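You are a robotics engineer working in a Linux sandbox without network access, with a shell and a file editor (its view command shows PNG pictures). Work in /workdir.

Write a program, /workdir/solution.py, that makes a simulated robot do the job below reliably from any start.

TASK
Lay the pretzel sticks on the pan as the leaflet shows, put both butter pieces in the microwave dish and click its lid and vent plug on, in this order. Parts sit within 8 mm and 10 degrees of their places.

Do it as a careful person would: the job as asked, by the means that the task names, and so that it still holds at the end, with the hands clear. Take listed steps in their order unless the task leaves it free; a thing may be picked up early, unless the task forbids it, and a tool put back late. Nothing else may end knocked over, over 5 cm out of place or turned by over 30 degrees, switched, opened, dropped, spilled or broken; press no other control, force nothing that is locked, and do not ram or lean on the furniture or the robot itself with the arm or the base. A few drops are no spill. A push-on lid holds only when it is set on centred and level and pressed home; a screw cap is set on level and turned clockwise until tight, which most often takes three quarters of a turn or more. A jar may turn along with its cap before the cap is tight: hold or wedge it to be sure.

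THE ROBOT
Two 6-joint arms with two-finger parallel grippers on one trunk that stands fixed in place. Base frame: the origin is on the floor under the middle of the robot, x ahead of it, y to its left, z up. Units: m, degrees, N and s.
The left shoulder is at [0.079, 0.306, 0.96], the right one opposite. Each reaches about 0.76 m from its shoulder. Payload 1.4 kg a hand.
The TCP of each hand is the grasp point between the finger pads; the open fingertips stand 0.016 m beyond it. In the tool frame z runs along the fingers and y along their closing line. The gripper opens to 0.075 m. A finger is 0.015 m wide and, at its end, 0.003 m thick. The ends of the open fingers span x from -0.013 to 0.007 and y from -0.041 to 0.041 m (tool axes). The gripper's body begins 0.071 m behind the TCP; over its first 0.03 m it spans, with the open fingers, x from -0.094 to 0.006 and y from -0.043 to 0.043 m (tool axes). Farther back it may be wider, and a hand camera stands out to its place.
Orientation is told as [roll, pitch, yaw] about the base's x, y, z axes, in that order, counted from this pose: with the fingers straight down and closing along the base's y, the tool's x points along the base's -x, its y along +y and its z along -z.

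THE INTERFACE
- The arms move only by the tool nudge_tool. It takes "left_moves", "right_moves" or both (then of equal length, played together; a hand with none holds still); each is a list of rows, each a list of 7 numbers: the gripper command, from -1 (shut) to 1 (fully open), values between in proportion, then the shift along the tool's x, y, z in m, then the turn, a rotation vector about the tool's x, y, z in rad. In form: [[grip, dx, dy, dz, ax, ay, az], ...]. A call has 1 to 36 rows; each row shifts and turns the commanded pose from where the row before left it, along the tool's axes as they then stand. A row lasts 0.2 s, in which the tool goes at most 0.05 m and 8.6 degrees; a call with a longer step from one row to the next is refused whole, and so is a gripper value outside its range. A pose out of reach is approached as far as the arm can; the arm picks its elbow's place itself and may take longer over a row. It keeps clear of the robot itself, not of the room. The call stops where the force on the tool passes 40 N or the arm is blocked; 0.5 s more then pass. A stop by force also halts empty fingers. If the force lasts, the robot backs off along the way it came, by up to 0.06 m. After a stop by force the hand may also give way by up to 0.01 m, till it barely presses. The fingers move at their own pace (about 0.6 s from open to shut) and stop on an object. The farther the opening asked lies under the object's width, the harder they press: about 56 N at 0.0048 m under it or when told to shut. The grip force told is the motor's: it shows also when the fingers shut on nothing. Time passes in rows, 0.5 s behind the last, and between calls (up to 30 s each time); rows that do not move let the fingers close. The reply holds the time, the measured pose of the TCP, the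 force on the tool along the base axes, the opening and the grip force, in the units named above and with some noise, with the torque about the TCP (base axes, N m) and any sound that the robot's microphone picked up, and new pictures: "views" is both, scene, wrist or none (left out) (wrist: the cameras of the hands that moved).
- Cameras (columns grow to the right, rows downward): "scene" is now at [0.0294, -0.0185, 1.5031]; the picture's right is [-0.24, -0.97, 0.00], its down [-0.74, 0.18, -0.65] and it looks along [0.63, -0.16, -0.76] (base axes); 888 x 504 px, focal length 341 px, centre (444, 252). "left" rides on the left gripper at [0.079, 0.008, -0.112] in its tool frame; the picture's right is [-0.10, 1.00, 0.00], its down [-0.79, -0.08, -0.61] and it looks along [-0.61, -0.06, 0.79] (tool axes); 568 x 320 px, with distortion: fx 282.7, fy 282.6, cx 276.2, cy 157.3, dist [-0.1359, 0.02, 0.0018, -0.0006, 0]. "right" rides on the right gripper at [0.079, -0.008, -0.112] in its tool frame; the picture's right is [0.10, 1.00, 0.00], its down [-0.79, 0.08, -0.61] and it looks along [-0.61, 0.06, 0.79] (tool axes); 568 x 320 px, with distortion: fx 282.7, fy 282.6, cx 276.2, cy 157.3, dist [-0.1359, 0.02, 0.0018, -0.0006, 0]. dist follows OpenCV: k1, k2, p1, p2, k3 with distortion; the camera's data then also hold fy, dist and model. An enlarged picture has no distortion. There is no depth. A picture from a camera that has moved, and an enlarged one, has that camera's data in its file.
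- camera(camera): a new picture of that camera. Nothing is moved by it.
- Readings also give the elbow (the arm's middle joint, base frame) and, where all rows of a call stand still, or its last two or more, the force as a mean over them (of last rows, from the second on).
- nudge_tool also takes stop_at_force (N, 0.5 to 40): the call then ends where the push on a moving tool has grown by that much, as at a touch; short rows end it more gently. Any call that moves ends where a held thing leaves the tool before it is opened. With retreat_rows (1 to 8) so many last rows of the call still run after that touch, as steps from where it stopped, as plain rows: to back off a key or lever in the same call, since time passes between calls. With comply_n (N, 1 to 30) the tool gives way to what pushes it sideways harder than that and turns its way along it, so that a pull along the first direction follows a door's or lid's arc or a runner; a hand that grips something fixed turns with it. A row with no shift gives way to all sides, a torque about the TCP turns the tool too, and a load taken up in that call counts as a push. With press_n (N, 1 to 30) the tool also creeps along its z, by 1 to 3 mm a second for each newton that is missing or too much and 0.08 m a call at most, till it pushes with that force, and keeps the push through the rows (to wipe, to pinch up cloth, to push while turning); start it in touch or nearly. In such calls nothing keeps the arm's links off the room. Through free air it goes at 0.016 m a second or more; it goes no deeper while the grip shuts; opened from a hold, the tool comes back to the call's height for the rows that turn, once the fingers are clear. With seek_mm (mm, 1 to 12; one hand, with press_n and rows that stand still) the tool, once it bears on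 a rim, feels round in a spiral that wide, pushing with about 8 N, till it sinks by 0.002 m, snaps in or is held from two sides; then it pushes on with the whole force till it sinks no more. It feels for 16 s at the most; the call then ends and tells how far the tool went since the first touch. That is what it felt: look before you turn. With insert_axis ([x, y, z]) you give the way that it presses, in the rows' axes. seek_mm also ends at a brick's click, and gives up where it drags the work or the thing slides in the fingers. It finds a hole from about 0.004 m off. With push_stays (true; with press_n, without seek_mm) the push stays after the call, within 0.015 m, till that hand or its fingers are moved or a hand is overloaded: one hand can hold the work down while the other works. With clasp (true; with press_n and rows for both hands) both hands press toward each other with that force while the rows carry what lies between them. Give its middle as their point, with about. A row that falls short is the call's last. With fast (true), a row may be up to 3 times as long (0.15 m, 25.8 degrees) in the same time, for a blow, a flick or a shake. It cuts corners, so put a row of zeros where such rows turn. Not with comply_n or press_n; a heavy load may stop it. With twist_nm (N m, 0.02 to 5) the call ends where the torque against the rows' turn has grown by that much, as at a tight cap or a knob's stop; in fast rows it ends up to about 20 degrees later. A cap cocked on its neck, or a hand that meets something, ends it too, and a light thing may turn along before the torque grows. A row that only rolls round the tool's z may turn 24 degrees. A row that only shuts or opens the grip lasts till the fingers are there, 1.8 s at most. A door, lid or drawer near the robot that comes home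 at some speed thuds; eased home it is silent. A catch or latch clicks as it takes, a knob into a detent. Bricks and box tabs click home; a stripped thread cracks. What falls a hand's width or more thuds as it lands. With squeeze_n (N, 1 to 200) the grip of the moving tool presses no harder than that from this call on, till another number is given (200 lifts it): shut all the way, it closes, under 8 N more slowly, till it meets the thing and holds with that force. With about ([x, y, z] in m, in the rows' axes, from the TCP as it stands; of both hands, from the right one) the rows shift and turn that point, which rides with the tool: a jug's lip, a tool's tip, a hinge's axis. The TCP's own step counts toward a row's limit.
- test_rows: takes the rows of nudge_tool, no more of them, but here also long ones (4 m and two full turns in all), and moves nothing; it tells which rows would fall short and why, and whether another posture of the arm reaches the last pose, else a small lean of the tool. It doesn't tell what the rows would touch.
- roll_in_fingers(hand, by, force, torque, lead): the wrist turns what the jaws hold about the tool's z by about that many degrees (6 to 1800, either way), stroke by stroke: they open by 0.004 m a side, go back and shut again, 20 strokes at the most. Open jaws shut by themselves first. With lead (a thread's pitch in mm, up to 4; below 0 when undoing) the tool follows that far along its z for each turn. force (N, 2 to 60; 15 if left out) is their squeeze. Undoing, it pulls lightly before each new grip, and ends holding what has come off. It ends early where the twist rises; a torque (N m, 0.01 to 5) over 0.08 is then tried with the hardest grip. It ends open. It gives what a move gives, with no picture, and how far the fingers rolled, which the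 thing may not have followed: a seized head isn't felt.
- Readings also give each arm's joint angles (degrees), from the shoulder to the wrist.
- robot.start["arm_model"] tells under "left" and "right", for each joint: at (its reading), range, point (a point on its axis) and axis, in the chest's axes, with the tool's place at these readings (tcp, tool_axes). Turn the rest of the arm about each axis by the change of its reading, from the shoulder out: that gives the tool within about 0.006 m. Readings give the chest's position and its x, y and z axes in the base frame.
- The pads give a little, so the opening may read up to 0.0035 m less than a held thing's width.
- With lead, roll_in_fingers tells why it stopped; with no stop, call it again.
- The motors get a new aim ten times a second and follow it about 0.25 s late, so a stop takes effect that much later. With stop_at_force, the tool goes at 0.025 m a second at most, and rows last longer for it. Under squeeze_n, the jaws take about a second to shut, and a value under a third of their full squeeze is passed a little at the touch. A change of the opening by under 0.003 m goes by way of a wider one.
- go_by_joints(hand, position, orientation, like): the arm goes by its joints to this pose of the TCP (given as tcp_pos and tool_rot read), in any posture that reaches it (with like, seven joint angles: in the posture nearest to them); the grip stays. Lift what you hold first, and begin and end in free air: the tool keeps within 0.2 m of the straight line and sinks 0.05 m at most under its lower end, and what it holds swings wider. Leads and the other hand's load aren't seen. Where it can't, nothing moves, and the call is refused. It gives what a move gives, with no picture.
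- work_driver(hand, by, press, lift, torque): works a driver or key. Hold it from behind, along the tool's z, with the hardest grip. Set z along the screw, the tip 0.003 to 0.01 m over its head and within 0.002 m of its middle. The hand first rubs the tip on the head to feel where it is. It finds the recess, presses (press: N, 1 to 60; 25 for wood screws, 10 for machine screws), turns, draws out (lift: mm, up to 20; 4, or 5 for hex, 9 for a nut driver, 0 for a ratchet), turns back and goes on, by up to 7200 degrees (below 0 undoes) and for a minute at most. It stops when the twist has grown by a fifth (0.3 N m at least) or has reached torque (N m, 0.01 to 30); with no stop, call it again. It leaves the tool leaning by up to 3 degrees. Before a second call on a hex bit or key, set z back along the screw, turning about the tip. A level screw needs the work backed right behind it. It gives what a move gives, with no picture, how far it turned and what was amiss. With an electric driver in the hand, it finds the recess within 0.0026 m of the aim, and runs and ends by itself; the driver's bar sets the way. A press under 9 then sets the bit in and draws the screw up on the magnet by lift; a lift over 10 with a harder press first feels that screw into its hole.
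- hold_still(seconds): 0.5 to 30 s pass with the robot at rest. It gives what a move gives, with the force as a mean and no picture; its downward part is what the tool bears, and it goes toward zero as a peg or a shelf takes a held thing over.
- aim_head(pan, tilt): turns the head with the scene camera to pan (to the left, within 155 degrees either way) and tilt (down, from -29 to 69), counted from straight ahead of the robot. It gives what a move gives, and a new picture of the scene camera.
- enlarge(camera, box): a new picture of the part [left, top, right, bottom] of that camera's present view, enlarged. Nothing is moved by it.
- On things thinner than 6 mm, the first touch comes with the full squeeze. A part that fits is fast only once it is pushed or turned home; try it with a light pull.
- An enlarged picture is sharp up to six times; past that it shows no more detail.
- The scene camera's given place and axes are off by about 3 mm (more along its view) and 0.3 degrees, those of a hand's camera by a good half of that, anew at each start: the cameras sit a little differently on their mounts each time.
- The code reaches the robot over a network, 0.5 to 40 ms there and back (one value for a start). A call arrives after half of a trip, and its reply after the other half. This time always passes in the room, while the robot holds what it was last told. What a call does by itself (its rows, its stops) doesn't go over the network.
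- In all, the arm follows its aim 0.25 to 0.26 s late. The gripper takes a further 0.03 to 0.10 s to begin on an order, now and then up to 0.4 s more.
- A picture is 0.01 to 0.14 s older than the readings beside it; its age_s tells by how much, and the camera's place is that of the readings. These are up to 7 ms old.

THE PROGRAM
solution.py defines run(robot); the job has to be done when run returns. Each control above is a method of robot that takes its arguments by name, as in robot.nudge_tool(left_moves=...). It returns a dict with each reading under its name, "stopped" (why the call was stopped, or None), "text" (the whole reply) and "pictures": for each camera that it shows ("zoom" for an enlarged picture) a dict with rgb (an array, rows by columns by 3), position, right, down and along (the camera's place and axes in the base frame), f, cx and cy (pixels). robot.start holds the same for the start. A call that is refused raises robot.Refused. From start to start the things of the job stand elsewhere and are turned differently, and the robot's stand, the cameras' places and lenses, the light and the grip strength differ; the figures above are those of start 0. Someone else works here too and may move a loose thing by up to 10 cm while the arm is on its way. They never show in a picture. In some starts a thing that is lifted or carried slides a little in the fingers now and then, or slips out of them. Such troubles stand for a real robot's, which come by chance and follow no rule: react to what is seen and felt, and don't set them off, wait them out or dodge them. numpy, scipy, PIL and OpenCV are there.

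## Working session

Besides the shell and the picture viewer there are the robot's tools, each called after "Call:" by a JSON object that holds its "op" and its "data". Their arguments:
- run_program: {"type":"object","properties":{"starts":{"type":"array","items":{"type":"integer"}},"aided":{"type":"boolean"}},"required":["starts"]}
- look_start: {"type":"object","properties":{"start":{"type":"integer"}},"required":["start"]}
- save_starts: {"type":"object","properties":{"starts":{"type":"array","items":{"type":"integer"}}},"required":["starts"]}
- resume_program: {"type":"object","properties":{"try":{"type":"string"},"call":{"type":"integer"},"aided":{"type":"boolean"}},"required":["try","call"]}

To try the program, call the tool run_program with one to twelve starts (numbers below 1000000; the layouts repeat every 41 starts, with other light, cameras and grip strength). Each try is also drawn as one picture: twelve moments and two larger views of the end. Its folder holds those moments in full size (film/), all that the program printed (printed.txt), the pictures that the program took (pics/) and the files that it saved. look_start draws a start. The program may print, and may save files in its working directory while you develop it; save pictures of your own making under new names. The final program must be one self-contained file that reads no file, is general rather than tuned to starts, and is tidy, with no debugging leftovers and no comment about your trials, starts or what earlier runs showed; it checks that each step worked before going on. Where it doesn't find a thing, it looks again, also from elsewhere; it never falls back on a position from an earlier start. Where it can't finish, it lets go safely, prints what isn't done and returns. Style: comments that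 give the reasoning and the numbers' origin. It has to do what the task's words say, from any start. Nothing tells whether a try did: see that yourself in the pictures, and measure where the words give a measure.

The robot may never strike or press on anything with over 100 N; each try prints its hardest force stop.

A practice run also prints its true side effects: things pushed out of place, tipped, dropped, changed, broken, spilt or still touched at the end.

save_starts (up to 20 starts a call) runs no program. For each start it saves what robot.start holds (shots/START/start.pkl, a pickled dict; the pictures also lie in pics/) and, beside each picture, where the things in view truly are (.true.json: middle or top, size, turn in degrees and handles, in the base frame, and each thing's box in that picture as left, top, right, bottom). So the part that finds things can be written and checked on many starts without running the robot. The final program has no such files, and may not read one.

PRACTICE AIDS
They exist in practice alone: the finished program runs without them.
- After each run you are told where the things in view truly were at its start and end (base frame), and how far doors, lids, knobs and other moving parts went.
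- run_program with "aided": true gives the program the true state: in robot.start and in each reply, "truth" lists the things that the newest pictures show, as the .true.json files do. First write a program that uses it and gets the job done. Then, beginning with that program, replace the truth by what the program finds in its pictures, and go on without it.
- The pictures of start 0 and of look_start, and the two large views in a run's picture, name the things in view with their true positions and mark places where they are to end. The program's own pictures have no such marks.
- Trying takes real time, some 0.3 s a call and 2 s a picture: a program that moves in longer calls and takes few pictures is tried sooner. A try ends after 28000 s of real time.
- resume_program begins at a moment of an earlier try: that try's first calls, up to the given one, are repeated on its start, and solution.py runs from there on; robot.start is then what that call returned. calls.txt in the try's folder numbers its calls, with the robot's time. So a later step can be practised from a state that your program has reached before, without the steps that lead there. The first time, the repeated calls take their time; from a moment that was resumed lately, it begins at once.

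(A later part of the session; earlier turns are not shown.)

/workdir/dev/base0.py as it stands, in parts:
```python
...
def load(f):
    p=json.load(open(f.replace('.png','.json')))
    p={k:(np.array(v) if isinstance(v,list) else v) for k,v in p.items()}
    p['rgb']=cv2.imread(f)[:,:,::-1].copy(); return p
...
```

```bash
cd /workdir && cat dev/grips.py; for s in 44 45 55 66 69 71 73; do echo == $s; grep -E '^ +grip' runs/015_start$s/log.txt | grep squeeze | awk '{printf "%s:%s %s/%s; ", $2,$3,$(NF-1),$NF}'; echo; done
```

```text
import pickle,sys,re,numpy as np
for run in sys.argv[1:]:
    R,V=pickle.load(open(f'runs/{run}/rec.pkl','rb')); log=open(f'runs/{run}/log.txt').read(); print(run)
    takes=[(int(m[0]),m[1][:2],m[2],m[3]) for m in re.findall(r'TAKE (\d+) (\w+).*grasp \((\S+) \S+ \S+ (p\S+)',log)]
    for i,(n,name,k,rep) in enumerate(R):
        if 'squeeze_n' in k:
            h='left' if 'left_moves' in k else 'right'; seq=[]; tl=[]
            for m,nm,kk,r in R[i:]:
                if nm=='nudge_tool':
                    if kk.get(h+'_moves',[[-1]])[0][0]>k[h+'_moves'][-1][0]+.03: break
                    g='%.1f'%(r[h+'_finger_gap']*1e3)
                    if not seq or not seq[-1].startswith(g): seq.append(g+'/%.0f'%r[h+'_gripper_force'])
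                if nm=='camera' and 'truth' in r:
                    v=[v for v in V if v['n']==m]
                    if v:
                        tool=v[0]['tool']; t=min(r['truth'],key=lambda t:np.linalg.norm(np.array(t['centre'])-tool[:3,3])); d=np.array(t['centre'])-tool[:3,3]
                        f=-tool[:3,0]*(1,1,0); f/=np.linalg.norm(f); tl.append('(%.0f %.0f t%d)'%(d@f*1e3,d[2]*1e3,t['tilt']))
            print(' ',n,*[t for t in takes if t[0]<n][-1][1:],' '.join(seq),*tl)
== 44
38:(0.0204,) 22.1/5.8; 61:(0.0204,) 22.1/5.2; 85:(0.0204,) 22.1/4.6; 106:(0.0204,) 21.8/5.4; 137:(0.0204,) 23.5/0.2; 159:(0.0204,) 20.4/0.0; 172:(0.0204,) 20.7/0.1; 190:(0.0204,) 20.7/0.0; 207:(0.0204,) 19.7/0.0; 221:(0.0204,) 20.4/0.1; 
== 45
38:(0.0204,) 21.5/5.5; 63:(0.0204,) 21.5/6.7; 87:(0.0204,) 22.2/5.3; 130:(0.0204,) 22.1/4.4; 152:(0.0204,) 21.6/11.8; 182:(0.0204,) 22.2/5.2; 206:(0.0204,) 21.5/6.3; 228:(0.0204,) 22.0/5.7; 252:(0.0275,) 29.8/10.5; 278:(0.0275,) 29.8/9.6; 307:(0.024,) 31.0/35.5; 
== 55
44:(0.0204,) 22.1/5.3; 68:(0.0204,) 22.4/14.1; 79:(0.0204,) 19.8/3.3; 106:(0.0204,) 22.1/5.2; 132:(0.0204,) 22.1/5.3; 161:(0.0204,) 22.4/4.8; 182:(0.0204,) 22.1/5.9; 248:(0.0204,) 22.4/11.3; 
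== 66
39:(0.0204,) 21.5/6.0; 65:(0.0204,) 21.5/6.9; 90:(0.0204,) 21.1/6.4; 117:(0.0204,) 22.1/5.3; 140:(0.0204,) 22.1/5.1; 165:(0.0204,) 20.8/6.5; 200:(0.0204,) 22.1/5.5; 226:(0.0275,) 29.5/11.2; 248:(0.0275,) 29.8/9.5; 281:(0.024,) 31.0/32.8; 
== 69
40:(0.0204,) 21.1/6.9; 63:(0.0204,) 22.0/5.2; 87:(0.0204,) 23.5/0.0; 100:(0.0204,) 20.0/0.1; 128:(0.0204,) 20.0/2.9; 156:(0.0204,) 20.5/2.5; 199:(0.0204,) 21.6/1.4; 225:(0.0204,) 20.9/0.1; 
== 71
39:(0.0204,) 21.1/6.2; 66:(0.0204,) 21.1/5.5; 95:(0.0204,) 22.0/6.0; 123:(0.0204,) 22.0/5.1; 147:(0.0204,) 21.7/6.1; 172:(0.0204,) 22.0/5.3; 198:(0.0204,) 22.0/4.9; 219:(0.0204,) 21.7/5.4; 245:(0.0204,) 21.7/5.8; 271:(0.0204,) 22.0/4.7; 299:(0.0275,) 29.8/9.8; 329:(0.0275,) 29.5/12.5; 373:(0.0275,) 29.8/9.5; 
== 73
40:(0.0204,) 21.3/6.3; 65:(0.0204,) 21.3/6.2; 87:(0.0204,) 20.8/6.1; 114:(0.0204,) 20.8/8.4; 137:(0.0204,) 21.1/4.1; 166:(0.0204,) 22.1/4.7; 188:(0.0204,) 20.8/4.1; 
```

```bash
cd /workdir && cat > /tmp/q.py <<'P'
import pickle
for run,calls in (('015_start44',(106,107,109,136,137,138)),('015_start69',(63,86,87,88,89)),('015_start73',(166,187,188,189)),('015_start55',(67,68,69,70,79,247,248,249)),('015_start45',(151,152,153))):
    R,V=pickle.load(open(f'runs/{run}/rec.pkl','rb')); print(run)
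    for i,(n,name,k,rep) in enumerate(R):
        if n in calls:
            h='left' if 'left_moves' in k else 'right'
            print(' ',n,len(k[h+'_moves']),'dt %.2f'%(rep['clock']-R[i-1][3]['clock']),'gap',rep[h+'_finger_gap'],rep[h+'_gripper_force'],rep[h+'_tcp_pos'],rep[h+'_contact_force'],(rep['stopped'] or '')[:30])
P
python3 /tmp/q.py; cat dev/x1.py; sed -n '/^class Stick/,/^class Butter/p' src/20_shapes.py; cat runs/015_start55/printed.txt; ls runs/015_start55 | grep -v '^v[0-9]\|^s[0-9]'
```

```text
015_start44
  106 2 dt 2.30 gap 0.0218 5.4 [0.4093, 0.2478, 0.7603] [-0.9, -0.4, 1.3] 
  107 4 dt 1.40 gap 0.0218 6.1 [0.4099, 0.2471, 0.7875] [-2.0, -0.3, -2.5] 
EXP = {2: (5, 22), 6: (6, 21), 7: (7, 20), 8: (8, 19), 9: (9, 18), 10: (10, 17), 11: (11, 16), 12: (12, 15)}
@wrap(Arm, 'grip')
def _(old, s, opening, **k):
    if 'squeeze_n' not in k: return old(s, opening, **k)
    X, Y = EXP[which(s.robot)]; out = []
    for o, q in ((0, 3), (0, X) if LAST['kind'] is SaltedStick else (Y * MM, 200), (0, 3)):
        old(s, o, squeeze_n=q); a = '%.1f/%.1f' % (s.gap * 1e3, REC[-1][3][s.name + '_gripper_force'])
        s.send([s.command] * 10); out.append('o%.0f q%d: %s %.1f/%.1f' % (o * 1e3, q, a, s.gap * 1e3, REC[-1][3][s.name + '_gripper_force']))
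        old(s, 0.036)
    print(LAST['kind'].name, ' | '.join(out))
    s.move(backed(s.pose, 0.04))
    raise Setback('exp')
@wrap(Job, 'do')
def _(old, s):
    for arm in s.arms: arm.move(arm.park, 0.045)
    s.head.aim(0, 58); survey(s.world, s.head); arm = s.arms[0]; s.calibrate(arm)
    for kind in (SaltedStick, RyeStick):
        LAST['kind'] = kind
        plan = cheapest(Planner(s.world, p).direct([arm], p.place, None, p.place) for p in s.world.all(kind))
        try: s.take(plan)
        except Setback as e: print(e)
class Stick(Part):
    """A rope of dough, 27 mm wide and 23 mm high, with a shallow spiral groove."""
    face, foot = (0.0725, 0.0135, 0.013, 0.0), STICK_RADIUS
    roughness, softness, least_quality = (0.7, 4.0, 2.0), 0.1, 0.19
    solids, sole = [Box(frame(), (0.060, 0, 0), 0.0125)], sole(0.062, 0.002, -STICK_RADIUS)
    # The dough springs back from 21 mm (7 N) and is ruined at 19 mm.  The limit on the force is
    # passed at the touch, so it is the opening that keeps it safe.
    width, pinch, squeeze, weight, grip_zone = 0.0265, 0.0204, 7.9, 0.5, (-0.007, 0.007)
    offsets, leans, swings = np.arange(-3, 4) * 0.015, np.arange(-3, 4) * 8 * DEG, np.arange(-7, 8) * 12 * DEG

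    def edges(self, eye):
        # Scaled by its semi-axes, it is a capsule of radius 1.
        scale = np.array([0.0135, self.shown_width / 2, 0.0112])
        eye = eye / scale
        across = unit(np.cross(eye, (1, 0, 0)))
        angles, rows = np.linspace(-1.3, 1.3, 11), []
        for s in (-1, 1):
            end = np.array([s * 0.059, 0, 0]) / scale
            rows.append(straight(s * across - end, s * across + end, s * across, OUTLINE, 0.32))
            view = unit(eye - end)
            outward = np.outer(np.cos(angles), s * np.cross(across, view)) + np.outer(np.sin(angles), across)
            rows.append(edge_rows(end + outward, np.cross(view, outward), outward, OUTLINE))
        return np.vstack(rows) * np.r_[np.tile(scale, 3), 1]

    def off(self, pose):
        local = inv(pose) @ self.place
        return norm(local[:3, 3]), math.acos(min(1, abs(local[0, 0])))


class SaltedStick(Stick):
    name, count, colour, spots = "salted stick", 4, (0.09, 0.19), Pan.flutes[0::2]


class RyeStick(Stick):
    name, count, colour, spots = "rye stick", 3, (0.19, 0.29), Pan.flutes[1::2]


class Butter(Part):
Setback: the salted stick is not where it was expected
Setback: the salted stick slipped out of the fingers
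Setback: the rye stick is not where it was expected
Setback: the left arm stopped in row 2 (left hand): the held thing left the tool; the commanded pose is now the measured one
Setback: the rye stick is not where it was expected
Setback: no rye stick is to be seen
Setback: no rye stick is to be seen
Setback: no rye stick is to be seen
Setback: no rye stick is to be seen
Setback: no rye stick is to be seen
Setback: no rye stick is to be seen
Setback: no rye stick is to be seen
Not done: the rye stick, and all that comes after it.
calls.txt
film
film.png
log.txt
pics
printed.txt
rec.pkl
solution.pyTraceback (most recent call last):
  File "/tmp/q.py", line 7, in <module>
    print(' ',n,len(k[h+'_moves']),'dt %.2f'%(rep['clock']-R[i-1][3]['clock']),'gap',rep[h+'_finger_gap'],rep[h+'_gripper_force'],rep[h+'_tcp_pos'],rep[h+'_contact_force'],(rep['stopped'] or '')[:30])
                                                           ~~~~~~~~~^^^^^^^^^
KeyError: 'clock'
```

```bash
cd /workdir && python3 - <<'P'
import pickle
R,V=pickle.load(open('runs/015_start44/rec.pkl','rb'))
print(R[108][3]['text']); print(R[108][3].keys())
P
sed -i "s/'dt %.2f'%(rep\['clock'\]-R\[i-1\]\[3\]\['clock'\])/'dt %.2f'%(ck(rep)-ck(R[i-1][3]))/; 1a import re\nck=lambda r: float(re.search(r'clock: ([\\\\d.]+)',r['text']).group(1))" /tmp/q.py; python3 /tmp/q.py
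```

```text
clock: 208.2
left_tcp_pos: [0.4048, 0.1549, 0.8228]
left_tool_rot: [0.4, -10.5, 4.2]
left_contact_force: [1.3, -1.0, 0.5]
left_wrist_torque: [-0.04, 0.03, 0.04]
left_finger_gap: 0.0231
left_gripper_force: 0.1
left_joint angles: [22.1, 30.2, 0.0, 102.2, 38.3, 95.0, 25.9]
left_elbow: [0.2021, 0.2419, 1.188]
right_tcp_pos: [0.1964, -0.4982, 0.9785]
right_tool_rot: [-2.0, -9.1, -23.5]
right_contact_force: [-0.4, 0.4, -0.2]
right_wrist_torque: [0.02, 0.01, -0.02]
right_finger_gap: 0.0309
right_gripper_force: 0.1
right_joint angles: [-52.3, -6.8, 0.0, 110.5, 67.4, 87.4, -28.5]
right_elbow: [0.0531, -0.2909, 1.2222]
left joints allow a turn about the tool's z of: [150.0, -90.0]
chest position: [-0.0001, 0.0001, 0.9598]
chest axes: [[1.0, 0.0, 0.0], [0.0, 1.0, 0.0], [0.0, 0.0, 1.0]]
head pan, tilt: [-0.1, 57.9]
stopped in row 8 (left hand): the held thing left the tool; the commanded pose is now the measured one
dict_keys(['stopped', 'text', 'clock', 'left_tcp_pos', 'left_tool_rot', 'left_contact_force', 'left_wrist_torque', 'left_finger_gap', 'left_gripper_force', 'left_joint angles', 'left_elbow', 'right_tcp_pos', 'right_tool_rot', 'right_contact_force', 'right_wrist_torque', 'right_finger_gap', 'right_gripper_force', 'right_joint angles', 'right_elbow', "left joints allow a turn about the tool's z of", 'chest position', 'chest axes', 'head pan, tilt', 'stopped in row 8 (left hand)', 'truth'])
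015_start44
  106 2 dt 2.30 gap 0.0218 5.4 [0.4093, 0.2478, 0.7603] [-0.9, -0.4, 1.3] 
  107 4 dt 1.40 gap 0.0218 6.1 [0.4099, 0.2471, 0.7875] [-2.0, -0.3, -2.5] Traceback (most recent call last):
  File "/tmp/q.py", line 9, in <module>
    print(' ',n,len(k[h+'_moves']),'dt %.2f'%(ck(rep)-ck(R[i-1][3])),'gap',rep[h+'_finger_gap'],rep[h+'_gripper_force'],rep[h+'_tcp_pos'],rep[h+'_contact_force'],(rep['stopped'] or '')[:30])
                                                      ~~^^^^^^^^^^^
  File "/tmp/q.py", line 3, in <lambda>
    ck=lambda r: float(re.search(r'clock: ([\d.]+)',r['text']).group(1))
                       ^^^^^^^^^^^^^^^^^^^^^^^^^^^^^^^^^^^^^^^^^^^^^
AttributeError: 'NoneType' object has no attribute 'group'
```

```bash
cd /workdir && sed -i "s/ck(R\[i-1\]\[3\])/ck([r[3] for r in R[:i] if 'clock' in r[3]][-1])/" /tmp/q.py; python3 /tmp/q.py
```

```text
015_start44
  106 2 dt 2.30 gap 0.0218 5.4 [0.4093, 0.2478, 0.7603] [-0.9, -0.4, 1.3] 
  107 4 dt 1.40 gap 0.0218 6.1 [0.4099, 0.2471, 0.7875] [-2.0, -0.3, -2.5] 
  109 14 dt 3.30 gap 0.0231 0.1 [0.4048, 0.1549, 0.8228] [1.3, -1.0, 0.5] stopped in row 8 (left hand): 
  136 6 dt 1.70 gap 0.0449 0.1 [0.492, 0.2657, 0.7601] [-0.6, -0.2, 1.8] 
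  137 2 dt 2.70 gap 0.0235 0.2 [0.4906, 0.2668, 0.7589] [0.6, -0.1, -0.4] stopped in row 2 (left hand): 
  138 15 dt 3.80 gap 0.0211 3.9 [0.1994, 0.503, 0.9748] [-0.4, -1.7, -1.1] 
015_start69
  63 2 dt 2.10 gap 0.022 5.2 [0.4371, 0.5446, 0.7524] [-0.7, -1.0, 1.6] 
  86 5 dt 1.50 gap 0.0451 0.0 [0.3751, 0.3601, 0.7439] [-0.9, -0.8, 1.9] 
  87 2 dt 3.50 gap 0.0235 0.0 [0.3741, 0.3602, 0.7434] [-0.3, -1.1, 0.2] stopped in row 2 (left hand): 
  88 12 dt 1.20 gap 0.0238 0.2 [0.3743, 0.36, 0.7517] [0.7, -1.1, 1.3] stopped in row 3 (left hand): 
  89 11 dt 2.80 gap 0.0205 0.0 [0.2012, 0.4917, 0.9779] [-0.9, -3.3, -3.0] 
015_start73
  166 2 dt 2.20 gap 0.0221 4.7 [0.4526, 0.3223, 0.7586] [-1.1, 0.6, 0.9] 
  187 6 dt 1.70 gap 0.0445 0.1 [0.4821, 0.4566, 0.7626] [0.6, 0.2, 0.6] 
  188 2 dt 3.10 gap 0.0208 4.1 [0.4815, 0.4574, 0.7619] [-0.1, -0.9, -0.8] stopped in row 2 (left hand): 
  189 13 dt 3.10 gap 0.0205 0.0 [0.2327, 0.5, 0.9622] [1.0, -0.3, 0.5] stopped in row 12 (left hand):
015_start55
  67 6 dt 1.70 gap 0.0451 0.0 [0.4541, 0.4919, 0.7577] [-0.4, -1.2, 1.3] 
  68 2 dt 2.30 gap 0.0224 14.1 [0.4545, 0.4915, 0.757] [0.3, -0.7, 1.2] 
  69 4 dt 1.40 gap 0.0195 0.1 [0.4593, 0.4946, 0.7854] [3.6, 1.4, 0.0] stopped in row 4 (left hand): 
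  70 11 dt 2.90 gap 0.0195 0.0 [0.1933, 0.5076, 0.9819] [0.1, -1.4, -1.9] 
  79 2 dt 2.40 gap 0.0198 3.3 [0.4534, 0.4953, 0.7559] [-0.9, -0.7, 1.6] 
  247 2 dt 0.90 gap 0.0451 0.0 [0.3585, 0.1507, 0.7462] [-0.6, 0.9, 0.3] 
  248 2 dt 2.70 gap 0.0224 11.3 [0.3596, 0.1503, 0.7466] [0.2, -0.8, -0.9] stopped in row 2 (left hand): 
  249 17 dt 4.20 gap 0.0211 3.5 [0.1902, 0.5084, 0.9818] [0.8, 0.1, -2.5] 
015_start45
  151 5 dt 1.50 gap 0.0448 0.1 [0.4102, 0.153, 0.767] [-0.1, -0.1, 0.9] 
  152 2 dt 2.20 gap 0.0216 11.8 [0.4093, 0.1538, 0.765] [0.3, -1.2, 0.6] 
  153 4 dt 1.30 gap 0.0212 4.3 [0.4088, 0.1549, 0.792] [0.6, -0.9, -2.6] 
```

```bash
cd /workdir && grep -A30 Traceback runs/015_start45/log.txt | tail -16 | cut -c1-200; cat src/50_survey.py
```

```text
                          ~~~~~~~~~~^^^^^^^^^^^^^^^^^^^^^^^^^^^^^^^^^^^^^^^^^^^^^^^^^^^^^^^
  File "solution.py", line 2125, in <lambda>
    setattr(cls, name, lambda *a, **k: f(old, *a, **k))
                                       ~^^^^^^^^^^^^^^
  File "solution.py", line 2186, in _
    r = old(s, *a)
  File "solution.py", line 1319, in find
    fit = Fit(view, thing, thing.pose, np.diag(spread((3, 3, 0), (0, 0, 3)) ** 2))
  File "solution.py", line 2125, in <lambda>
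    setattr(cls, name, lambda *a, **k: f(old, *a, **k))
                                       ~^^^^^^^^^^^^^^
  File "solution.py", line 2129, in _
    def _(old, s, *a, **k): old(s, *a, **k); LAST['fit'] = s
                            ~~~^^^^^^^^^^^^
  File "solution.py", line 651, in __init__
    edges = thing.edges(apply(inv(self.pose), view.eye))
# ---------------------------------------------------------------------------------------------
# Finding the things with the head camera
# ---------------------------------------------------------------------------------------------

WOOD = (0.25, 0.41)                 # the table's colour
TABLE_DEPTH, TABLE_WIDTH = 0.47, 1.04   # of the part that this job uses, from the front left corner
FAINT, CLEAR = 0.03, 0.09           # scores of finds: things in full view get 0.07 to 0.8, clutter up to 0.07


def blur(image, sigma):
    return cv2.GaussianBlur(np.asarray(image, np.float32), (0, 0), sigma)


def level_grid(xs, ys):
    return np.stack(np.meshgrid(xs, ys, [TABLE], indexing="ij"), -1)[:, :, 0]


def find_corner(view):
    """(x, y) of the table's front left corner: where the wood ends towards the robot and to the left."""
    xs, ys = np.arange(0.1, 0.9, 0.002), np.arange(-0.3, 0.9, 0.002)
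    tone = tones(np.nan_to_num(view.sample(view.rgb, view.project(level_grid(xs, ys)))))
    wood = likeness(tone[..., 1:], WOOD, 0.15) > 0.5
    rows = np.flatnonzero(wood[:, ys < 0.3].mean(1) > 0.5)
    if not len(rows):
        raise Setback("the table is not to be seen")
    # The top's front face shows too, for about 1 cm; it is darker than the top.
    strip = slice(rows[0], rows[0] + 14)
    front = rows[0] + 2 + np.diff(np.median(tone[strip][:, ys < 0.3, 0], axis=1))[1:].argmax()
    columns = np.flatnonzero(wood[front:front + 30].mean(0) > 0.3)
    return np.array([xs[front], ys[columns[-1]]])


def specks(view):
    """Density of small dark spots: where brightness curves upward in every direction."""
    (xx, xy), (_, yy) = map(np.gradient, np.gradient(np.log(view.rgb.sum(2) + 24)))
    return blur((xx + yy) / 2 - np.hypot((xx - yy) / 2, xy) > 0.02, 3)


class Chart:
    """The table as from above: a view of its left half and one of its right, resampled on its plane."""
    step = 0.002

    def __init__(self, views, corner):
        self.views, self.corner = views, corner
        self.points = level_grid(corner[0] + np.arange(-0.04, TABLE_DEPTH, self.step),
                                 corner[1] + np.arange(-TABLE_WIDTH, 0.04, self.step))
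        left, right = (view.sample(np.dstack([view.rgb, specks(view)]), view.project(self.points))
                       for view in self.views)
        layers = np.nan_to_num(np.where(np.isfinite(left), left, right))
        tone, self.specks = tones(layers[..., :3]), np.minimum(layers[..., 3] / 0.05, 1)
        # The wood is the measure of the camera's colour cast and of the uneven light.
        camera = views[0].camera
        if isinstance(camera, Head):
            camera.cast = np.median(tone[likeness(tone[..., 1:], WOOD, 0.08) > 0.5][:, 1:], axis=0) - WOOD
        self.chroma = blur(tone[..., 1:] - camera.cast, 0.7)
        wood = likeness(self.chroma, WOOD, 0.04) + 1e-4
        self.light = tone[..., 0] - blur(tone[..., 0] * wood, 0.07 / self.step) / blur(wood, 0.07 / self.step)
        # Edges by their direction, as twice its angle, so that clutter averages out.
        slopes = np.gradient(tone * (1, 2, 2), axis=(0, 1))
        doubled = ((slopes[0] + 1j * slopes[1]) ** 2).sum(2)
        self.edges = np.complex64(doubled / (np.abs(doubled) + 0.05 ** 2))
        self.open = np.ones(wood.shape, np.float32)     # where no part has been found yet
        self.leaflets = self.find_leaflets()
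        self.bare = self.open.copy()                    # where nothing at all has

    def find_leaflets(self):
        """Boxes for the cards that stand at the back, leaning away by 15 degrees or more."""
        paper = (likeness(self.chroma, (0.01, 0.03), 0.07) > 0.5) & (self.points[..., 0] > self.corner[0] + 0.3)
        boxes = []
        for outline in cv2.findContours(np.uint8(paper), cv2.RETR_EXTERNAL, cv2.CHAIN_APPROX_NONE)[0]:
            hull = cv2.convexHull(outline)
            if cv2.contourArea(hull) * self.step ** 2 < 0.01 or hull[..., 1].max() < len(paper) - 9:
                continue
            cv2.fillConvexPoly(self.open, hull, 0)
            corners = [self.points[row, column] for column, row in cv2.approxPolyDP(hull, 3, True)[:, 0]]
            sides = [(a, b) for a, b in zip(corners, np.roll(corners, 1, 0)) if abs(a[1] - b[1]) > 0.12]
            if sides:
                a, b = sorted(min(sides, key=lambda side: side[0][0] + side[1][0]), key=lambda end: end[1])
                foot = flat(*(a + b) / 2, math.atan2(a[0] - b[0], b[1] - a[1]))
                card = Box.between((0, -norm(b - a) / 2, 0), (0.1, norm(b - a) / 2, 0.28))
                boxes.append(card.at(foot @ frame(rotation=turn((0, 15 * DEG, 0)))))
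        return boxes

    def view_of(self, point):
        return self.views[int(point[1] < self.corner[1] - TABLE_WIDTH / 2)]

    def cells(self, points):
        """Where points show on the chart, as (column, row)."""
        return (self.views[0].slide(points, TABLE) - self.points[0, 0])[:, 1::-1] / self.step

    def surface(self, kind):
        """How much each cell looks like the kind's surface, 0 to 1."""
        own = likeness(self.chroma, kind.colour, kind.tint)
        if kind in (Plug, ButterBoard, SaltedStick):
            own *= np.clip(self.light / 0.3, 0, 1)      # brighter than the wood, unlike the pan
        if kind is RyeStick:
            own *= self.specks                          # its colour is nearly the wood's
        if kind is ButterBoard:
            own = np.maximum(own, 0.7 * likeness(self.chroma, Butter.colour, Butter.tint))
        if kind is Plug:                                # even on white, it stands out from its shadow
            disc = cv2.getStructuringElement(cv2.MORPH_ELLIPSE, (15, 15))
            own *= np.minimum(cv2.morphologyEx(blur(self.light, 0.7), cv2.MORPH_TOPHAT, disc) / 0.12, 1)
        return own if issubclass(kind, Part) else own * self.bare

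    def leads(self, kind, surface):
        """Likely places of the kind's top face, by its surface and outline: (score, point on the table, yaw)."""
        half_x, half_y, radius, height = kind.face
        above = self.views[0].eye[2] - TABLE
        step = self.step * (above - kind.foot - height) / above
        size = [fft.next_fast_len(n + int(half_x / step)) for n in surface.shape]
        reach = int(math.hypot(half_x, half_y) / step) + 4
        ticks = np.arange(-reach, reach + 1) * step
        plane = level_grid(ticks, ticks)
        spectra = fft.fft2(self.edges, size), fft.fft2(surface * self.open, size)
        # Parts lie any way round; the pan, dish and boards stand roughly along the table.
        turns = (0, math.pi) if issubclass(kind, Part) else (60 * DEG, 120 * DEG)
        yaws, scores = np.arange(*turns, 0.008 / half_x) if half_x > radius else [0.0], []
        for yaw in yaws:
            distance = Box(flat(0, 0, 0, yaw), (half_x - radius, half_y - radius, 9), radius).distance(plane)
            slopes = np.gradient(distance / step)
            ring, inside = np.exp(-0.5 * (distance / 0.002) ** 2), distance < -0.002
            kernels = ring * (slopes[0] - 1j * slopes[1]) ** 2 / ring.sum(), inside / inside.sum()
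            outline, filled = (fft.ifft2(spectrum * fft.fft2(np.complex64(kernel), size)).real
                               for spectrum, kernel in zip(spectra, kernels))
            scores.append(np.roll(outline * filled, (-reach, -reach), (0, 1))[:surface.shape[0], :surface.shape[1]])
        best, which = np.max(scores, 0), np.argmax(scores, 0)
        peaks = np.argwhere(best == cv2.dilate(best, np.ones((9, 9))))
        peaks = sorted(map(tuple, peaks), key=lambda peak: -best[peak])[:3 + 2 * kind.count]
        return [(best[peak], self.points[peak], yaws[which[peak]]) for peak in peaks if best[peak] > best.max() / 4]

    def lay(self, kind, point, height, yaw, supports):
        """The resting pose in which the point at that height over the thing's origin shows at `point`."""
        view = self.view_of(point)
        if not issubclass(kind, Part):
            return flat(*view.slide(point, TABLE + kind.foot + height)[:2], TABLE + kind.foot, yaw)
        # Most likely it lies on the table, a board or the floor of the pan or dish ...
        floors, z = [box for box in supports if min(box.half[:2]) > 0.015 and box.top < TABLE + 0.015], TABLE
        for _ in range(3):
            pose = resting(kind, *view.slide(point, z + height)[:2], yaw, floors)
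            z = pose[2, 3]
        core = apply(pose, sole(kind.face[0] - 0.005, kind.face[1] - 0.005, -kind.foot / 2))
        if np.all(ground_under(core, supports) < core[:, 2]):
            return pose
        # ... but if something is in its way there, it lies on that: go down the line of sight.
        z = TABLE + 0.1
        while True:
            pose = resting(kind, *view.slide(point, z + height)[:2], yaw, supports)
            if pose[2, 3] > z - 0.0005:
                return pose
            z = max(pose[2, 3], z - 0.008)

    def claim(self, thing):
        """Keep later finds from making use of what this thing explains."""
        view = self.view_of(thing.centre)
        cells = self.cells(apply(thing.pose, thing.edges(apply(inv(thing.pose), view.eye))[:, :3]))
        hull, line = cv2.convexHull(np.int32(np.round(cells))), np.zeros(self.open.shape, np.uint8)
        cv2.fillConvexPoly(self.open if isinstance(thing, Part) else self.bare, hull, 0)
        if isinstance(thing, ButterBoard):              # its white corners would pass for the plug
            self.edges[cv2.polylines(line, [hull], True, 1, 3) > 0] = 0

    def share(self, thing, surface):
        """How much of the thing's top looks like it and isn't claimed by another."""
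        half_x, half_y, _, height = thing.face
        top = Box(flat(*thing.centre + height * UP, yaw_of(thing.pose)), (half_x - 0.005, half_y - 0.006, 0)).grid(half_y / 3)
        return np.nan_to_num(View.sample(surface * self.open, self.cells(top)[None])).mean()

    def find(self, kind, count, supports, lost=()):
        """Up to so many things of a kind, best first: (score, thing)."""
        surface, guesses, found = self.surface(kind), [], []
        for score, point, yaw in self.leads(kind, surface):
            thing, view = kind(self.lay(kind, point, kind.face[3], yaw, supports)), self.view_of(point)
            for _ in range(2):
                fit = Fit(view, thing, thing.pose, np.diag(spread((3, 3, 0), (0, 0, 3)) ** 2))
                thing.pose = self.lay(kind, fit.pose[:3, 3], 0, yaw_of(fit.pose), supports)
            if kind is Plug and fit.quality < 0.6:
                fits = [Fit(view, thing, pose, np.diag(spread((2, 2, 0), (0, 0, 15)) ** 2))
                        for pose in thing.stances(view, ground_under(thing.centre[None], supports)[0])]
                fits[0].quality *= 1.15     # from above, standing and upturned look alike; standing is likelier
                fit = max(fits, key=lambda fit: fit.quality)
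                thing.pose = fit.pose
            if kind is Dish:
                thing.pose = max((thing.pose, thing.pose @ flat(0, 0, 0, math.pi)), key=self.divider_shows)
            # If a hand has looked for it here in vain, it is either clutter or hard to make out.
            doubts = sum(isinstance(old, kind) and old.shows_as(thing, view) for old in lost)
            thing.least_quality *= 0.75 ** doubts
            guesses.append((math.sqrt(score) * fit.quality * 0.6 ** doubts, thing))
        while guesses and len(found) < count:
            scores = [score * self.share(thing, surface) for score, thing in guesses]
            if max(scores) < FAINT:
                break
            found.append((max(scores), guesses.pop(np.argmax(scores))[1]))
            self.claim(found[-1][1])
        return found

    def divider_shows(self, pose):
        """How much brighter than its surroundings the place of the dish's white divider is."""
        before, on, after = (View.sample(self.light, self.cells(apply(pose, sole(0, 0.01, 0.008) + (DIVIDER + x, 0, 0)))[None]).mean()
                             for x in (-0.008, 0, 0.008))
        return on - max(before, after)


def merge(known, finds, view):
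    """The things of one kind, from those known before and the new finds.

    One that hasn't moved keeps its finer estimate.  One that isn't found is taken to be hidden
    where it was, unless a clear find elsewhere accounts for it.
    """
    left, kept, new = list(known), [], []
    for score, find in finds:
        same = [old for old in left if old.shows_as(find, view)][:1]
        left = [old for old in left if old not in same]
        kept += same
        new += [] if same else [(score, find)]
    others = sorted(new + [(CLEAR, old) for old in left], key=lambda entry: -entry[0])
    return kept + [thing for _, thing in others]


def supports_among(things, world):
    return world.fixed[1:2] + [box for thing in things if not isinstance(thing, (Stick, Butter)) for box in thing.boxes()]


def admit(world, thing, view):
    """Start estimating a new find.  Its height and tilt are sure, unless it lies at the edge of something."""
    supports = [box for other in world.things if other is not thing for box in other.boxes()]
    around = apply(thing.pose, sole(thing.face[0], thing.face[1] - 0.005, 0))
    unsure = isinstance(thing, Part) and np.ptp(ground_under(around, supports)) > 0
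    world.enter(thing, spread((8, 8, 2), (3, 3, 5)) if unsure else spread((8, 8, 0.3), (0.2, 0.2, 5)))
    world.observe(view, thing, 0.1)


def survey(world, head):
    """Find everything anew."""
    head.wide.refresh()
    world.corner = find_corner(head.wide)
    chart = Chart([head.zoom(apply(flat(*world.corner, TABLE), [(x, y, 0) for x in (-0.04, TABLE_DEPTH) for y in ys]))
                   for ys in ((0.04, -0.66), (-0.34, -TABLE_WIDTH))], world.corner)
    world.fixed = furniture(world.corner) + chart.leaflets
    dishes = [thing for thing in world.lost + world.things if isinstance(thing, Dish)]
    held, found = [thing for thing in world.things if thing.holder], []
    for kind in world.kinds:
        known = [thing for thing in world.all(kind) if thing not in held]
        count = kind.count - sum(isinstance(thing, kind) for thing in held)
        if count:
            found += merge(known, chart.find(kind, count, supports_among(found, world), world.lost), head.wide)[:count]
    for thing in world.things:
        if thing not in found + held:
            world.forget(thing)
    world.things = found + held
    for thing in found:
        if thing not in world.slots:
            # By now butter may hide the divider, but a dish that was shifted hasn't been turned round.
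            if isinstance(thing, Dish) and dishes and thing.pose[:3, 0] @ dishes[0].pose[:3, 0] < 0:
                thing.pose = thing.pose @ flat(0, 0, 0, math.pi)
            admit(world, thing, chart.view_of(thing.centre))


def spot_missing(world, view, kind):
    """Look in a hand's view for one more thing of a kind.  Tells whether there is one."""
    chart = Chart([view, view], world.corner)
    for thing in world.things:
        chart.claim(thing)
    for score, thing in chart.find(kind, 1, supports_among(world.things, world)):
        if score > CLEAR:
            world.things.append(thing)
            admit(world, thing, view)
            return True
    return False
```

```bash
cd /workdir && sed -n '/^class Thing/,$p' src/20_shapes.py | sed '/^class Stick/,/^class Butter/{/^class Butter/!d}'
```

```text
class Thing:
    """A thing with its estimated pose; x runs along its long side.

    colour: (log R/G, log G/B) with the pan's grey as zero; tint: how far that varies over it.
    face: its top as a rounded rectangle: half length, half width, corner radius, z.
    foot: how far its origin lies above what it rests on.
    period: the turn about z after which it looks and serves the same.
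    roughness: how far a fitted pose may be off because the edge model is not exact, in
    mm across the view, mm along the view and degrees.  softness: by what share its width may be off.
    least_quality: of a fit that shows it to be there.
    """
    name, count, solids = "", 1, ()
    colour, tint = (0.0, 0.0), 0.06
    foot, period = 0.0, math.pi
    roughness, softness, least_quality = (0.15, 0.3, 0.12), 0.0, 0.3

    def __init__(self, pose):
        self.pose = pose            # in the base frame, or in the tool frame while held
        self.holder = None

    @property
    def place(self):
        return self.pose if self.holder is None else self.holder.pose @ self.pose

    @property
    def centre(self):
        return self.place[:3, 3]

    def boxes(self):
        place = self.place
        return [solid.at(place) for solid in self.solids]

    def edges(self, eye):
        return box_edges(self.solids[0], eye)

    def off(self, pose):
        """How far it is from that pose: (distance, angle)."""
        local = inv(pose) @ self.place
        yaw = (yaw_of(local) + self.period / 2) % self.period - self.period / 2
        return norm(local[:3, 3]), math.hypot(yaw, tilt_of(local))

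    def shows_as(self, find, view):
        """Whether its ends show where those of the find do, within the head camera's error."""
        reach = self.face[0] - self.face[2]
        own, other = (view.slide(apply(thing.pose, [(-reach, 0, self.face[3]), (reach, 0, self.face[3])]), TABLE)
                      for thing in (self, find))
        return min(norm(own - ends, axis=1).mean() for ends in (other, other[::-1])) < 0.007


class Pan(Thing):
    name, tint, face = "pan", 0.09, (0.154, 0.093, 0.016, 0.0174)
    ridges = (np.arange(8) - 3.5) * FLUTE_PITCH
    flutes = [flat(x + FLUTE_PITCH / 2, 0, PAN_FLOOR + STICK_RADIUS, math.pi / 2) for x in ridges[:-1]]
    solids = ([Box.between((-0.15, -0.088, 0), (0.15, 0.088, PAN_FLOOR))] + walls(0.1525, 0.091, 0.006, 0.018)
              + [Box.between((x - 0.0025, -0.085, 0), (x + 0.0025, 0.085, 0.013)) for x in ridges])
    lines = np.vstack([rectangle(0.1542, 0.0928, 0.0174, 0.02, OUTLINE, 0.006)] + [
        straight((x + s * 0.0022, -0.07, 0.0132), (x + s * 0.0022, 0.07, 0.0132), (s, 0, 0), BRIGHT, 0.012)
        for x in ridges[1:-1] for s in (-1, 1)])

    def edges(self, eye):
        return self.lines


class Dish(Thing):
    name, colour, tint = "dish", (0.09, 0.13), 0.09
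    face, roughness = (0.1023, 0.0353, 0.007, DISH_RIM), (0.25, 0.6, 0.25)
    solids = [Box.between((-0.103, -0.036, 0), (0.103, 0.036, DISH_FLOOR))] + walls(0.103, 0.036, 0.002, DISH_RIM)
    rim = rectangle(0.1023, 0.0353, DISH_RIM - 0.0004, 0.008, LINE, 0.004)

    def edges(self, eye):
        foot = rectangle(0.1025, 0.0355, 0.001, 0.008, OUTLINE)
        foot = foot[((eye - foot[:, :3]) * foot[:, 6:9]).sum(1) > 0]
        return np.vstack([self.rim, foot])


class DoughBoard(Thing):
    name, colour, tint = "dough board", (0.11, 0.17), 0.13
    face, roughness = (0.1675, 0.09, 0.003, 0.014), (0.6, 1.5, 0.4)
    solids = [Box.between((-0.1675, -0.09, 0), (0.1675, 0.09, 0.014))]

    def edges(self, eye):
        return rectangle(0.167, 0.0895, 0.0135, 0.008, BRIGHT, 0.007)


class ButterBoard(Thing):
    name, colour = "butter board", (0.02, 0.03)
    face, roughness = (0.1175, 0.029, 0.001, 0.006), (0.4, 1.0, 0.4)
    solids = [Box.between((-0.1175, -0.029, 0), (0.1175, 0.029, 0.006))]

    def edges(self, eye):
        return box_edges(self.solids[0], eye, 0.005, creases=False)


class Part(Thing):
    """A thing to be picked up.

    spots: where the leaflets show it, as poses on the pan, dish or lid.
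    sole: points on its underside.  width: between the fingers.  weight: N.
    pinch, squeeze: the opening asked of the fingers and the limit on their force.
    grip_zone: the fingers' lowest corner goes down to the first z; the part ends at the second.
    pitches: of the hand; pitching it outward adds reach, until the camera meets the table at 40 degrees.
    offsets: how far from the middle, along x, it may be gripped.
    aspects: turns of the part after which it can be gripped alike, though it doesn't serve alike.
    leans: by what angles about x the fingers may be off square to it as they take it or let go.
    swings: by what angles it may pivot between the pads.
    """
    pitches, offsets, aspects = np.arange(-30, 41, 5) * DEG, (0.0,), ((0, 0, 0),)
    leans, swings, weight = (0.0,), (0.0,), 0.0

    @property
    def shown_width(self):
        """Between the fingers, dough and butter get narrower all along."""
        return min(self.width, self.holder.gap + 0.0002) if self.holder else self.width

    @property
    def pivot(self):
        """Where on its x axis the pads hold it."""
        return apply(inv(self.pose), PAD)[0]

    def swung(self, angle):
        """Its pose in the tool frame after pivoting by that angle."""
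        point = frame(apply(self.pose, (self.pivot, 0, sum(self.grip_zone) / 2)))
        return point @ frame(rotation=turn((0, angle, 0))) @ inv(point) @ self.pose

    @property
    def hang(self):
        """How far its end may sink if it pivots: little if it is balanced, else nearly by its length."""
        angle = min(max(self.swings), np.interp(abs(self.pivot), (0.004, 0.015), (20 * DEG, 60 * DEG)))
        return (self.face[0] + abs(self.pivot)) * math.sin(angle)


def sole(half_x, half_y, z):
    return Box(frame((0, 0, z)), (half_x, half_y, 0)).grid(0.002)


class Butter(Part):
    colour, tint = (0.09, 0.38), 0.08
    foot, roughness, softness, least_quality = BUTTER_HALF, (0.45, 1.2, 0.6), 0.04, 0.25
    width, pinch, squeeze, grip_zone = 2 * BUTTER_HALF, 0.0275, 13, (-0.002, BUTTER_HALF)     # it dents at 16 N
    leans, swings = np.arange(-2, 3) * 3 * DEG, np.arange(-3, 4) * 10 * DEG

    def edges(self, eye):
        return box_edges(Box(frame(), (self.face[0], self.shown_width / 2, BUTTER_HALF)), eye)


class WholeButter(Butter):
    name, weight, face = "whole butter stick", 1.1, (0.06, BUTTER_HALF, 0.001, BUTTER_HALF)
    solids, sole = [Box(frame(), (0.06, BUTTER_HALF, BUTTER_HALF))], sole(0.059, 0.015, -BUTTER_HALF)
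    offsets = np.arange(-2, 3) * 0.015
    spots = [flat(-0.035, 0, DISH_FLOOR + BUTTER_HALF)]


class HalfButter(Butter):
    name, weight, face = "half butter stick", 0.55, (0.03, BUTTER_HALF, 0.001, BUTTER_HALF)
    solids, sole = [Box(frame(), (0.03, BUTTER_HALF, BUTTER_HALF))], sole(0.029, 0.015, -BUTTER_HALF)
    offsets = np.arange(-1, 2) * 0.015
    spots = [flat(0.0655, 0, DISH_FLOOR + BUTTER_HALF)]


class Lid(Part):
    """The origin is the middle of the plate's top face, under the knob."""
    name, colour, tint = "lid", (-0.6, -0.36), 0.25
    face, foot, sole = (0.106, 0.039, 0.001, 0.0), LID_TOP, sole(0.106, 0.039, -LID_TOP)
    plate = Box.between((-0.106, -0.039, -LID_PLATE), (0.106, 0.039, 0))
    solids = [plate, Box.between((-0.098, -0.031, -LID_TOP), (0.098, 0.031, 0)),
              Box.between((-0.0125, -0.0125, 0), (0.0125, 0.0125, KNOB_TOP))]
    width, pinch, squeeze, weight, grip_zone = 2 * KNOB_RADIUS, 0.024, 40, 0.5, (0.0025, KNOB_TOP)
    aspects = np.outer(np.arange(12) * 15 * DEG, UP)    # the knob is round
    spots = [flat(0, 0, DISH_RIM + LID_PLATE)]

    def edges(self, eye):
        return np.vstack([box_edges(self.plate, eye, creases=False), circle(0.0055, KNOB_TOP, DARK, 24)])


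class ClosedDish(Thing):
    """The dish once its lid has clicked on: the two move as one, and it is the lid that shows."""
    name, colour, tint, face, edges, foot = "closed dish", Lid.colour, Lid.tint, Lid.face, Lid.edges, DISH_RIM + LID_PLATE
    solids = Lid.solids + [Box.between((-0.103, -0.036, -foot), (0.103, 0.036, 0))]


class Plug(Part):
    """The origin is the middle of the head; the stem points along -z."""
    name, colour, tint = "vent plug", (0.02, 0.05), 0.07
    face, foot, period = (0.012, 0.012, 0.012, 0.001), HEAD_HALF + STEM_LENGTH, 15 * DEG
    roughness = (0.15, 1.5, 2.0)
    solids = [Box(frame(), (0.004, 0.004, 0), HEAD_HALF),
              Box(frame((0, 0, -HEAD_HALF - STEM_LENGTH / 2)), (0, 0, 0), STEM_RADIUS)]
    sole = sole(0.002, 0.002, -foot)
    width, pinch, squeeze, grip_zone = 2 * HEAD_RADIUS, 0.015, 30, (-0.0045, HEAD_HALF)
    # One that has fallen over is stood up by pitching the hand between taking and leaving it.
    pitches, aspects = np.arange(-45, 66, 5) * DEG, ((0, 0, 0), (math.pi, 0, 0))
    spots = [flat(0, 0, KNOB_TOP + HEAD_HALF + 0.0015)]

    def edges(self, eye):
        head = cylinder_edges(HEAD_RADIUS, -HEAD_HALF, HEAD_HALF, 0.0012, eye)
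        stem = cylinder_edges(STEM_RADIUS, -self.foot, -HEAD_HALF, 0.0012, eye)

        def covered(rows, radius, low, high):
            ray = unit(rows[:, :3] - eye)
            points = rows[:, None, :3] + np.linspace(-0.03, 0.03, 61)[None, :, None] * ray[:, None]
            return ((norm(points[..., :2], axis=2) < radius + 0.0005)
                    & (points[..., 2] > low - 0.0005) & (points[..., 2] < high + 0.0005)).any(1)

        return np.vstack([head[~covered(head, STEM_RADIUS, -self.foot, -HEAD_HALF)],
                          stem[~covered(stem, HEAD_RADIUS, -HEAD_HALF, HEAD_HALF)]])

    def off(self, pose):
        local = inv(pose) @ self.place
        return norm(local[:3, 3]), tilt_of(local)

    def stances(self, view, ground):
        """The poses in which it could show where it does: on its stem, on its head, on both, or on its side."""
        return [flat(*view.slide(self.centre, ground + height), yaw) @ frame(rotation=turn((0, tilt * DEG, 0)))
                for tilt, height, turns in ((0, self.foot, 1), (180, HEAD_HALF, 1), (64, 0.0125, 8), (90, HEAD_RADIUS, 8))
                for yaw in np.arange(turns) * 2 * math.pi / turns]


# A finger is a wedge.  From the tip back, in the tool frame: z, x of its slanted edge, thickness.
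# Its straight edge, on the camera's side, runs at FINGER_BACK.
FINGER = np.array([(16, -7, 4.0), (10, -11.5, 5.2), (2, -17.5, 6.5), (-8, -24, 8.4), (-18, -30, 11.8),
                   (-30, -37, 17.0), (-45, -55, 22.5), (-60, -88, 25.0)]) * MM
FINGER_BACK = 0.005
TIP = FINGER[0, 0]
PAD = (-0.003, 0, 0.009)            # the middle of the part of a pad that does the holding


class Fingers(Thing):
    """The fingers as their own camera sees them; that tells how the camera sits on its mount."""
    roughness = (0.15, 0.5, 1.0)

    def edges(self, eye):
        rows = []
        for s in (-1, 1):
            face = s * self.holder.gap / 2
            inner = [(FINGER_BACK - MM, face, TIP)] + [(x, face, z) for z, x, _ in FINGER[:5]]
            outer = [(FINGER_BACK, face + s * thickness, z) for z, _, thickness in FINGER[:5]]
            for line, outward in ((inner, (-1, -s, 1)), (outer, (0, s, 0))):
                rows += [straight(a, b, outward, DARK, 0.0015) for a, b in zip(line, line[1:])]
        return np.vstack(rows)


def furniture(corner):
    """The fixed obstacles, placed from the table's front left corner; the tall ones are 1 cm oversize."""
    spans = [((0.0, 0.0, 0.6), (0.8, -2.0, TABLE)),             # the table
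             ((0.035, -0.620, TABLE), (0.081, -0.666, 0.738)),  # the plug's rest, which is fixed to it
             ((0.295, -0.335, 1.02), (0.9, -2.0, 1.12)),        # the shelf that overhangs it
             ((0.040, -0.980, TABLE), (0.31, -1.6, 0.775)),     # the rack to the right, with its slats
             ((0.205, -0.980, TABLE), (0.29, -1.6, 0.860)),     # its gabled boards: shoulders
             ((0.205, -1.020, TABLE), (0.29, -1.6, 0.950))]     # and peaks
    return [Box.between(low, high).at(flat(*corner, 0)) for low, high in spans]


def ground_under(points, supports):
    """Height of the topmost solid at each point's x and y."""
    heights, middle = np.full(len(points), TABLE), points.mean(0)
    for box in supports:
        if box.distance(middle) < 0.13:
            inside = box.distance(np.c_[points[:, :2], np.full(len(points), box.pose[2, 3])]) <= 0
            heights[inside] = np.maximum(heights[inside], box.top)
    return heights


def resting(kind, x, y, yaw, supports):
    """The pose in which a part comes to rest there: its sole on the lowest plane that clears the ground."""
    ground = ground_under(apply(flat(x, y, TABLE, yaw), kind.sole), supports)
    height, rise_x, rise_y = ground.max(), 0, 0
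    if np.ptp(ground) > 0 and kind is not Plug:
        corners = np.array([(1, *corner, level) for level in np.unique(ground)
                            for corner in cv2.convexHull(np.float32(kind.sole[ground == level, :2]))[:, 0]])
        sideways = 0 if issubclass(kind, Stick) else 0.7
        height, rise_x, rise_y = linprog([1, 0, 0], A_ub=-corners[:, :3], b_ub=-corners[:, 3],
                                         bounds=[(0, 2), (-0.7, 0.7), (-sideways, sideways)]).x
    return flat(x, y, height + kind.foot, yaw) @ frame(rotation=turn(np.arctan((rise_y, -rise_x, 0))))
```

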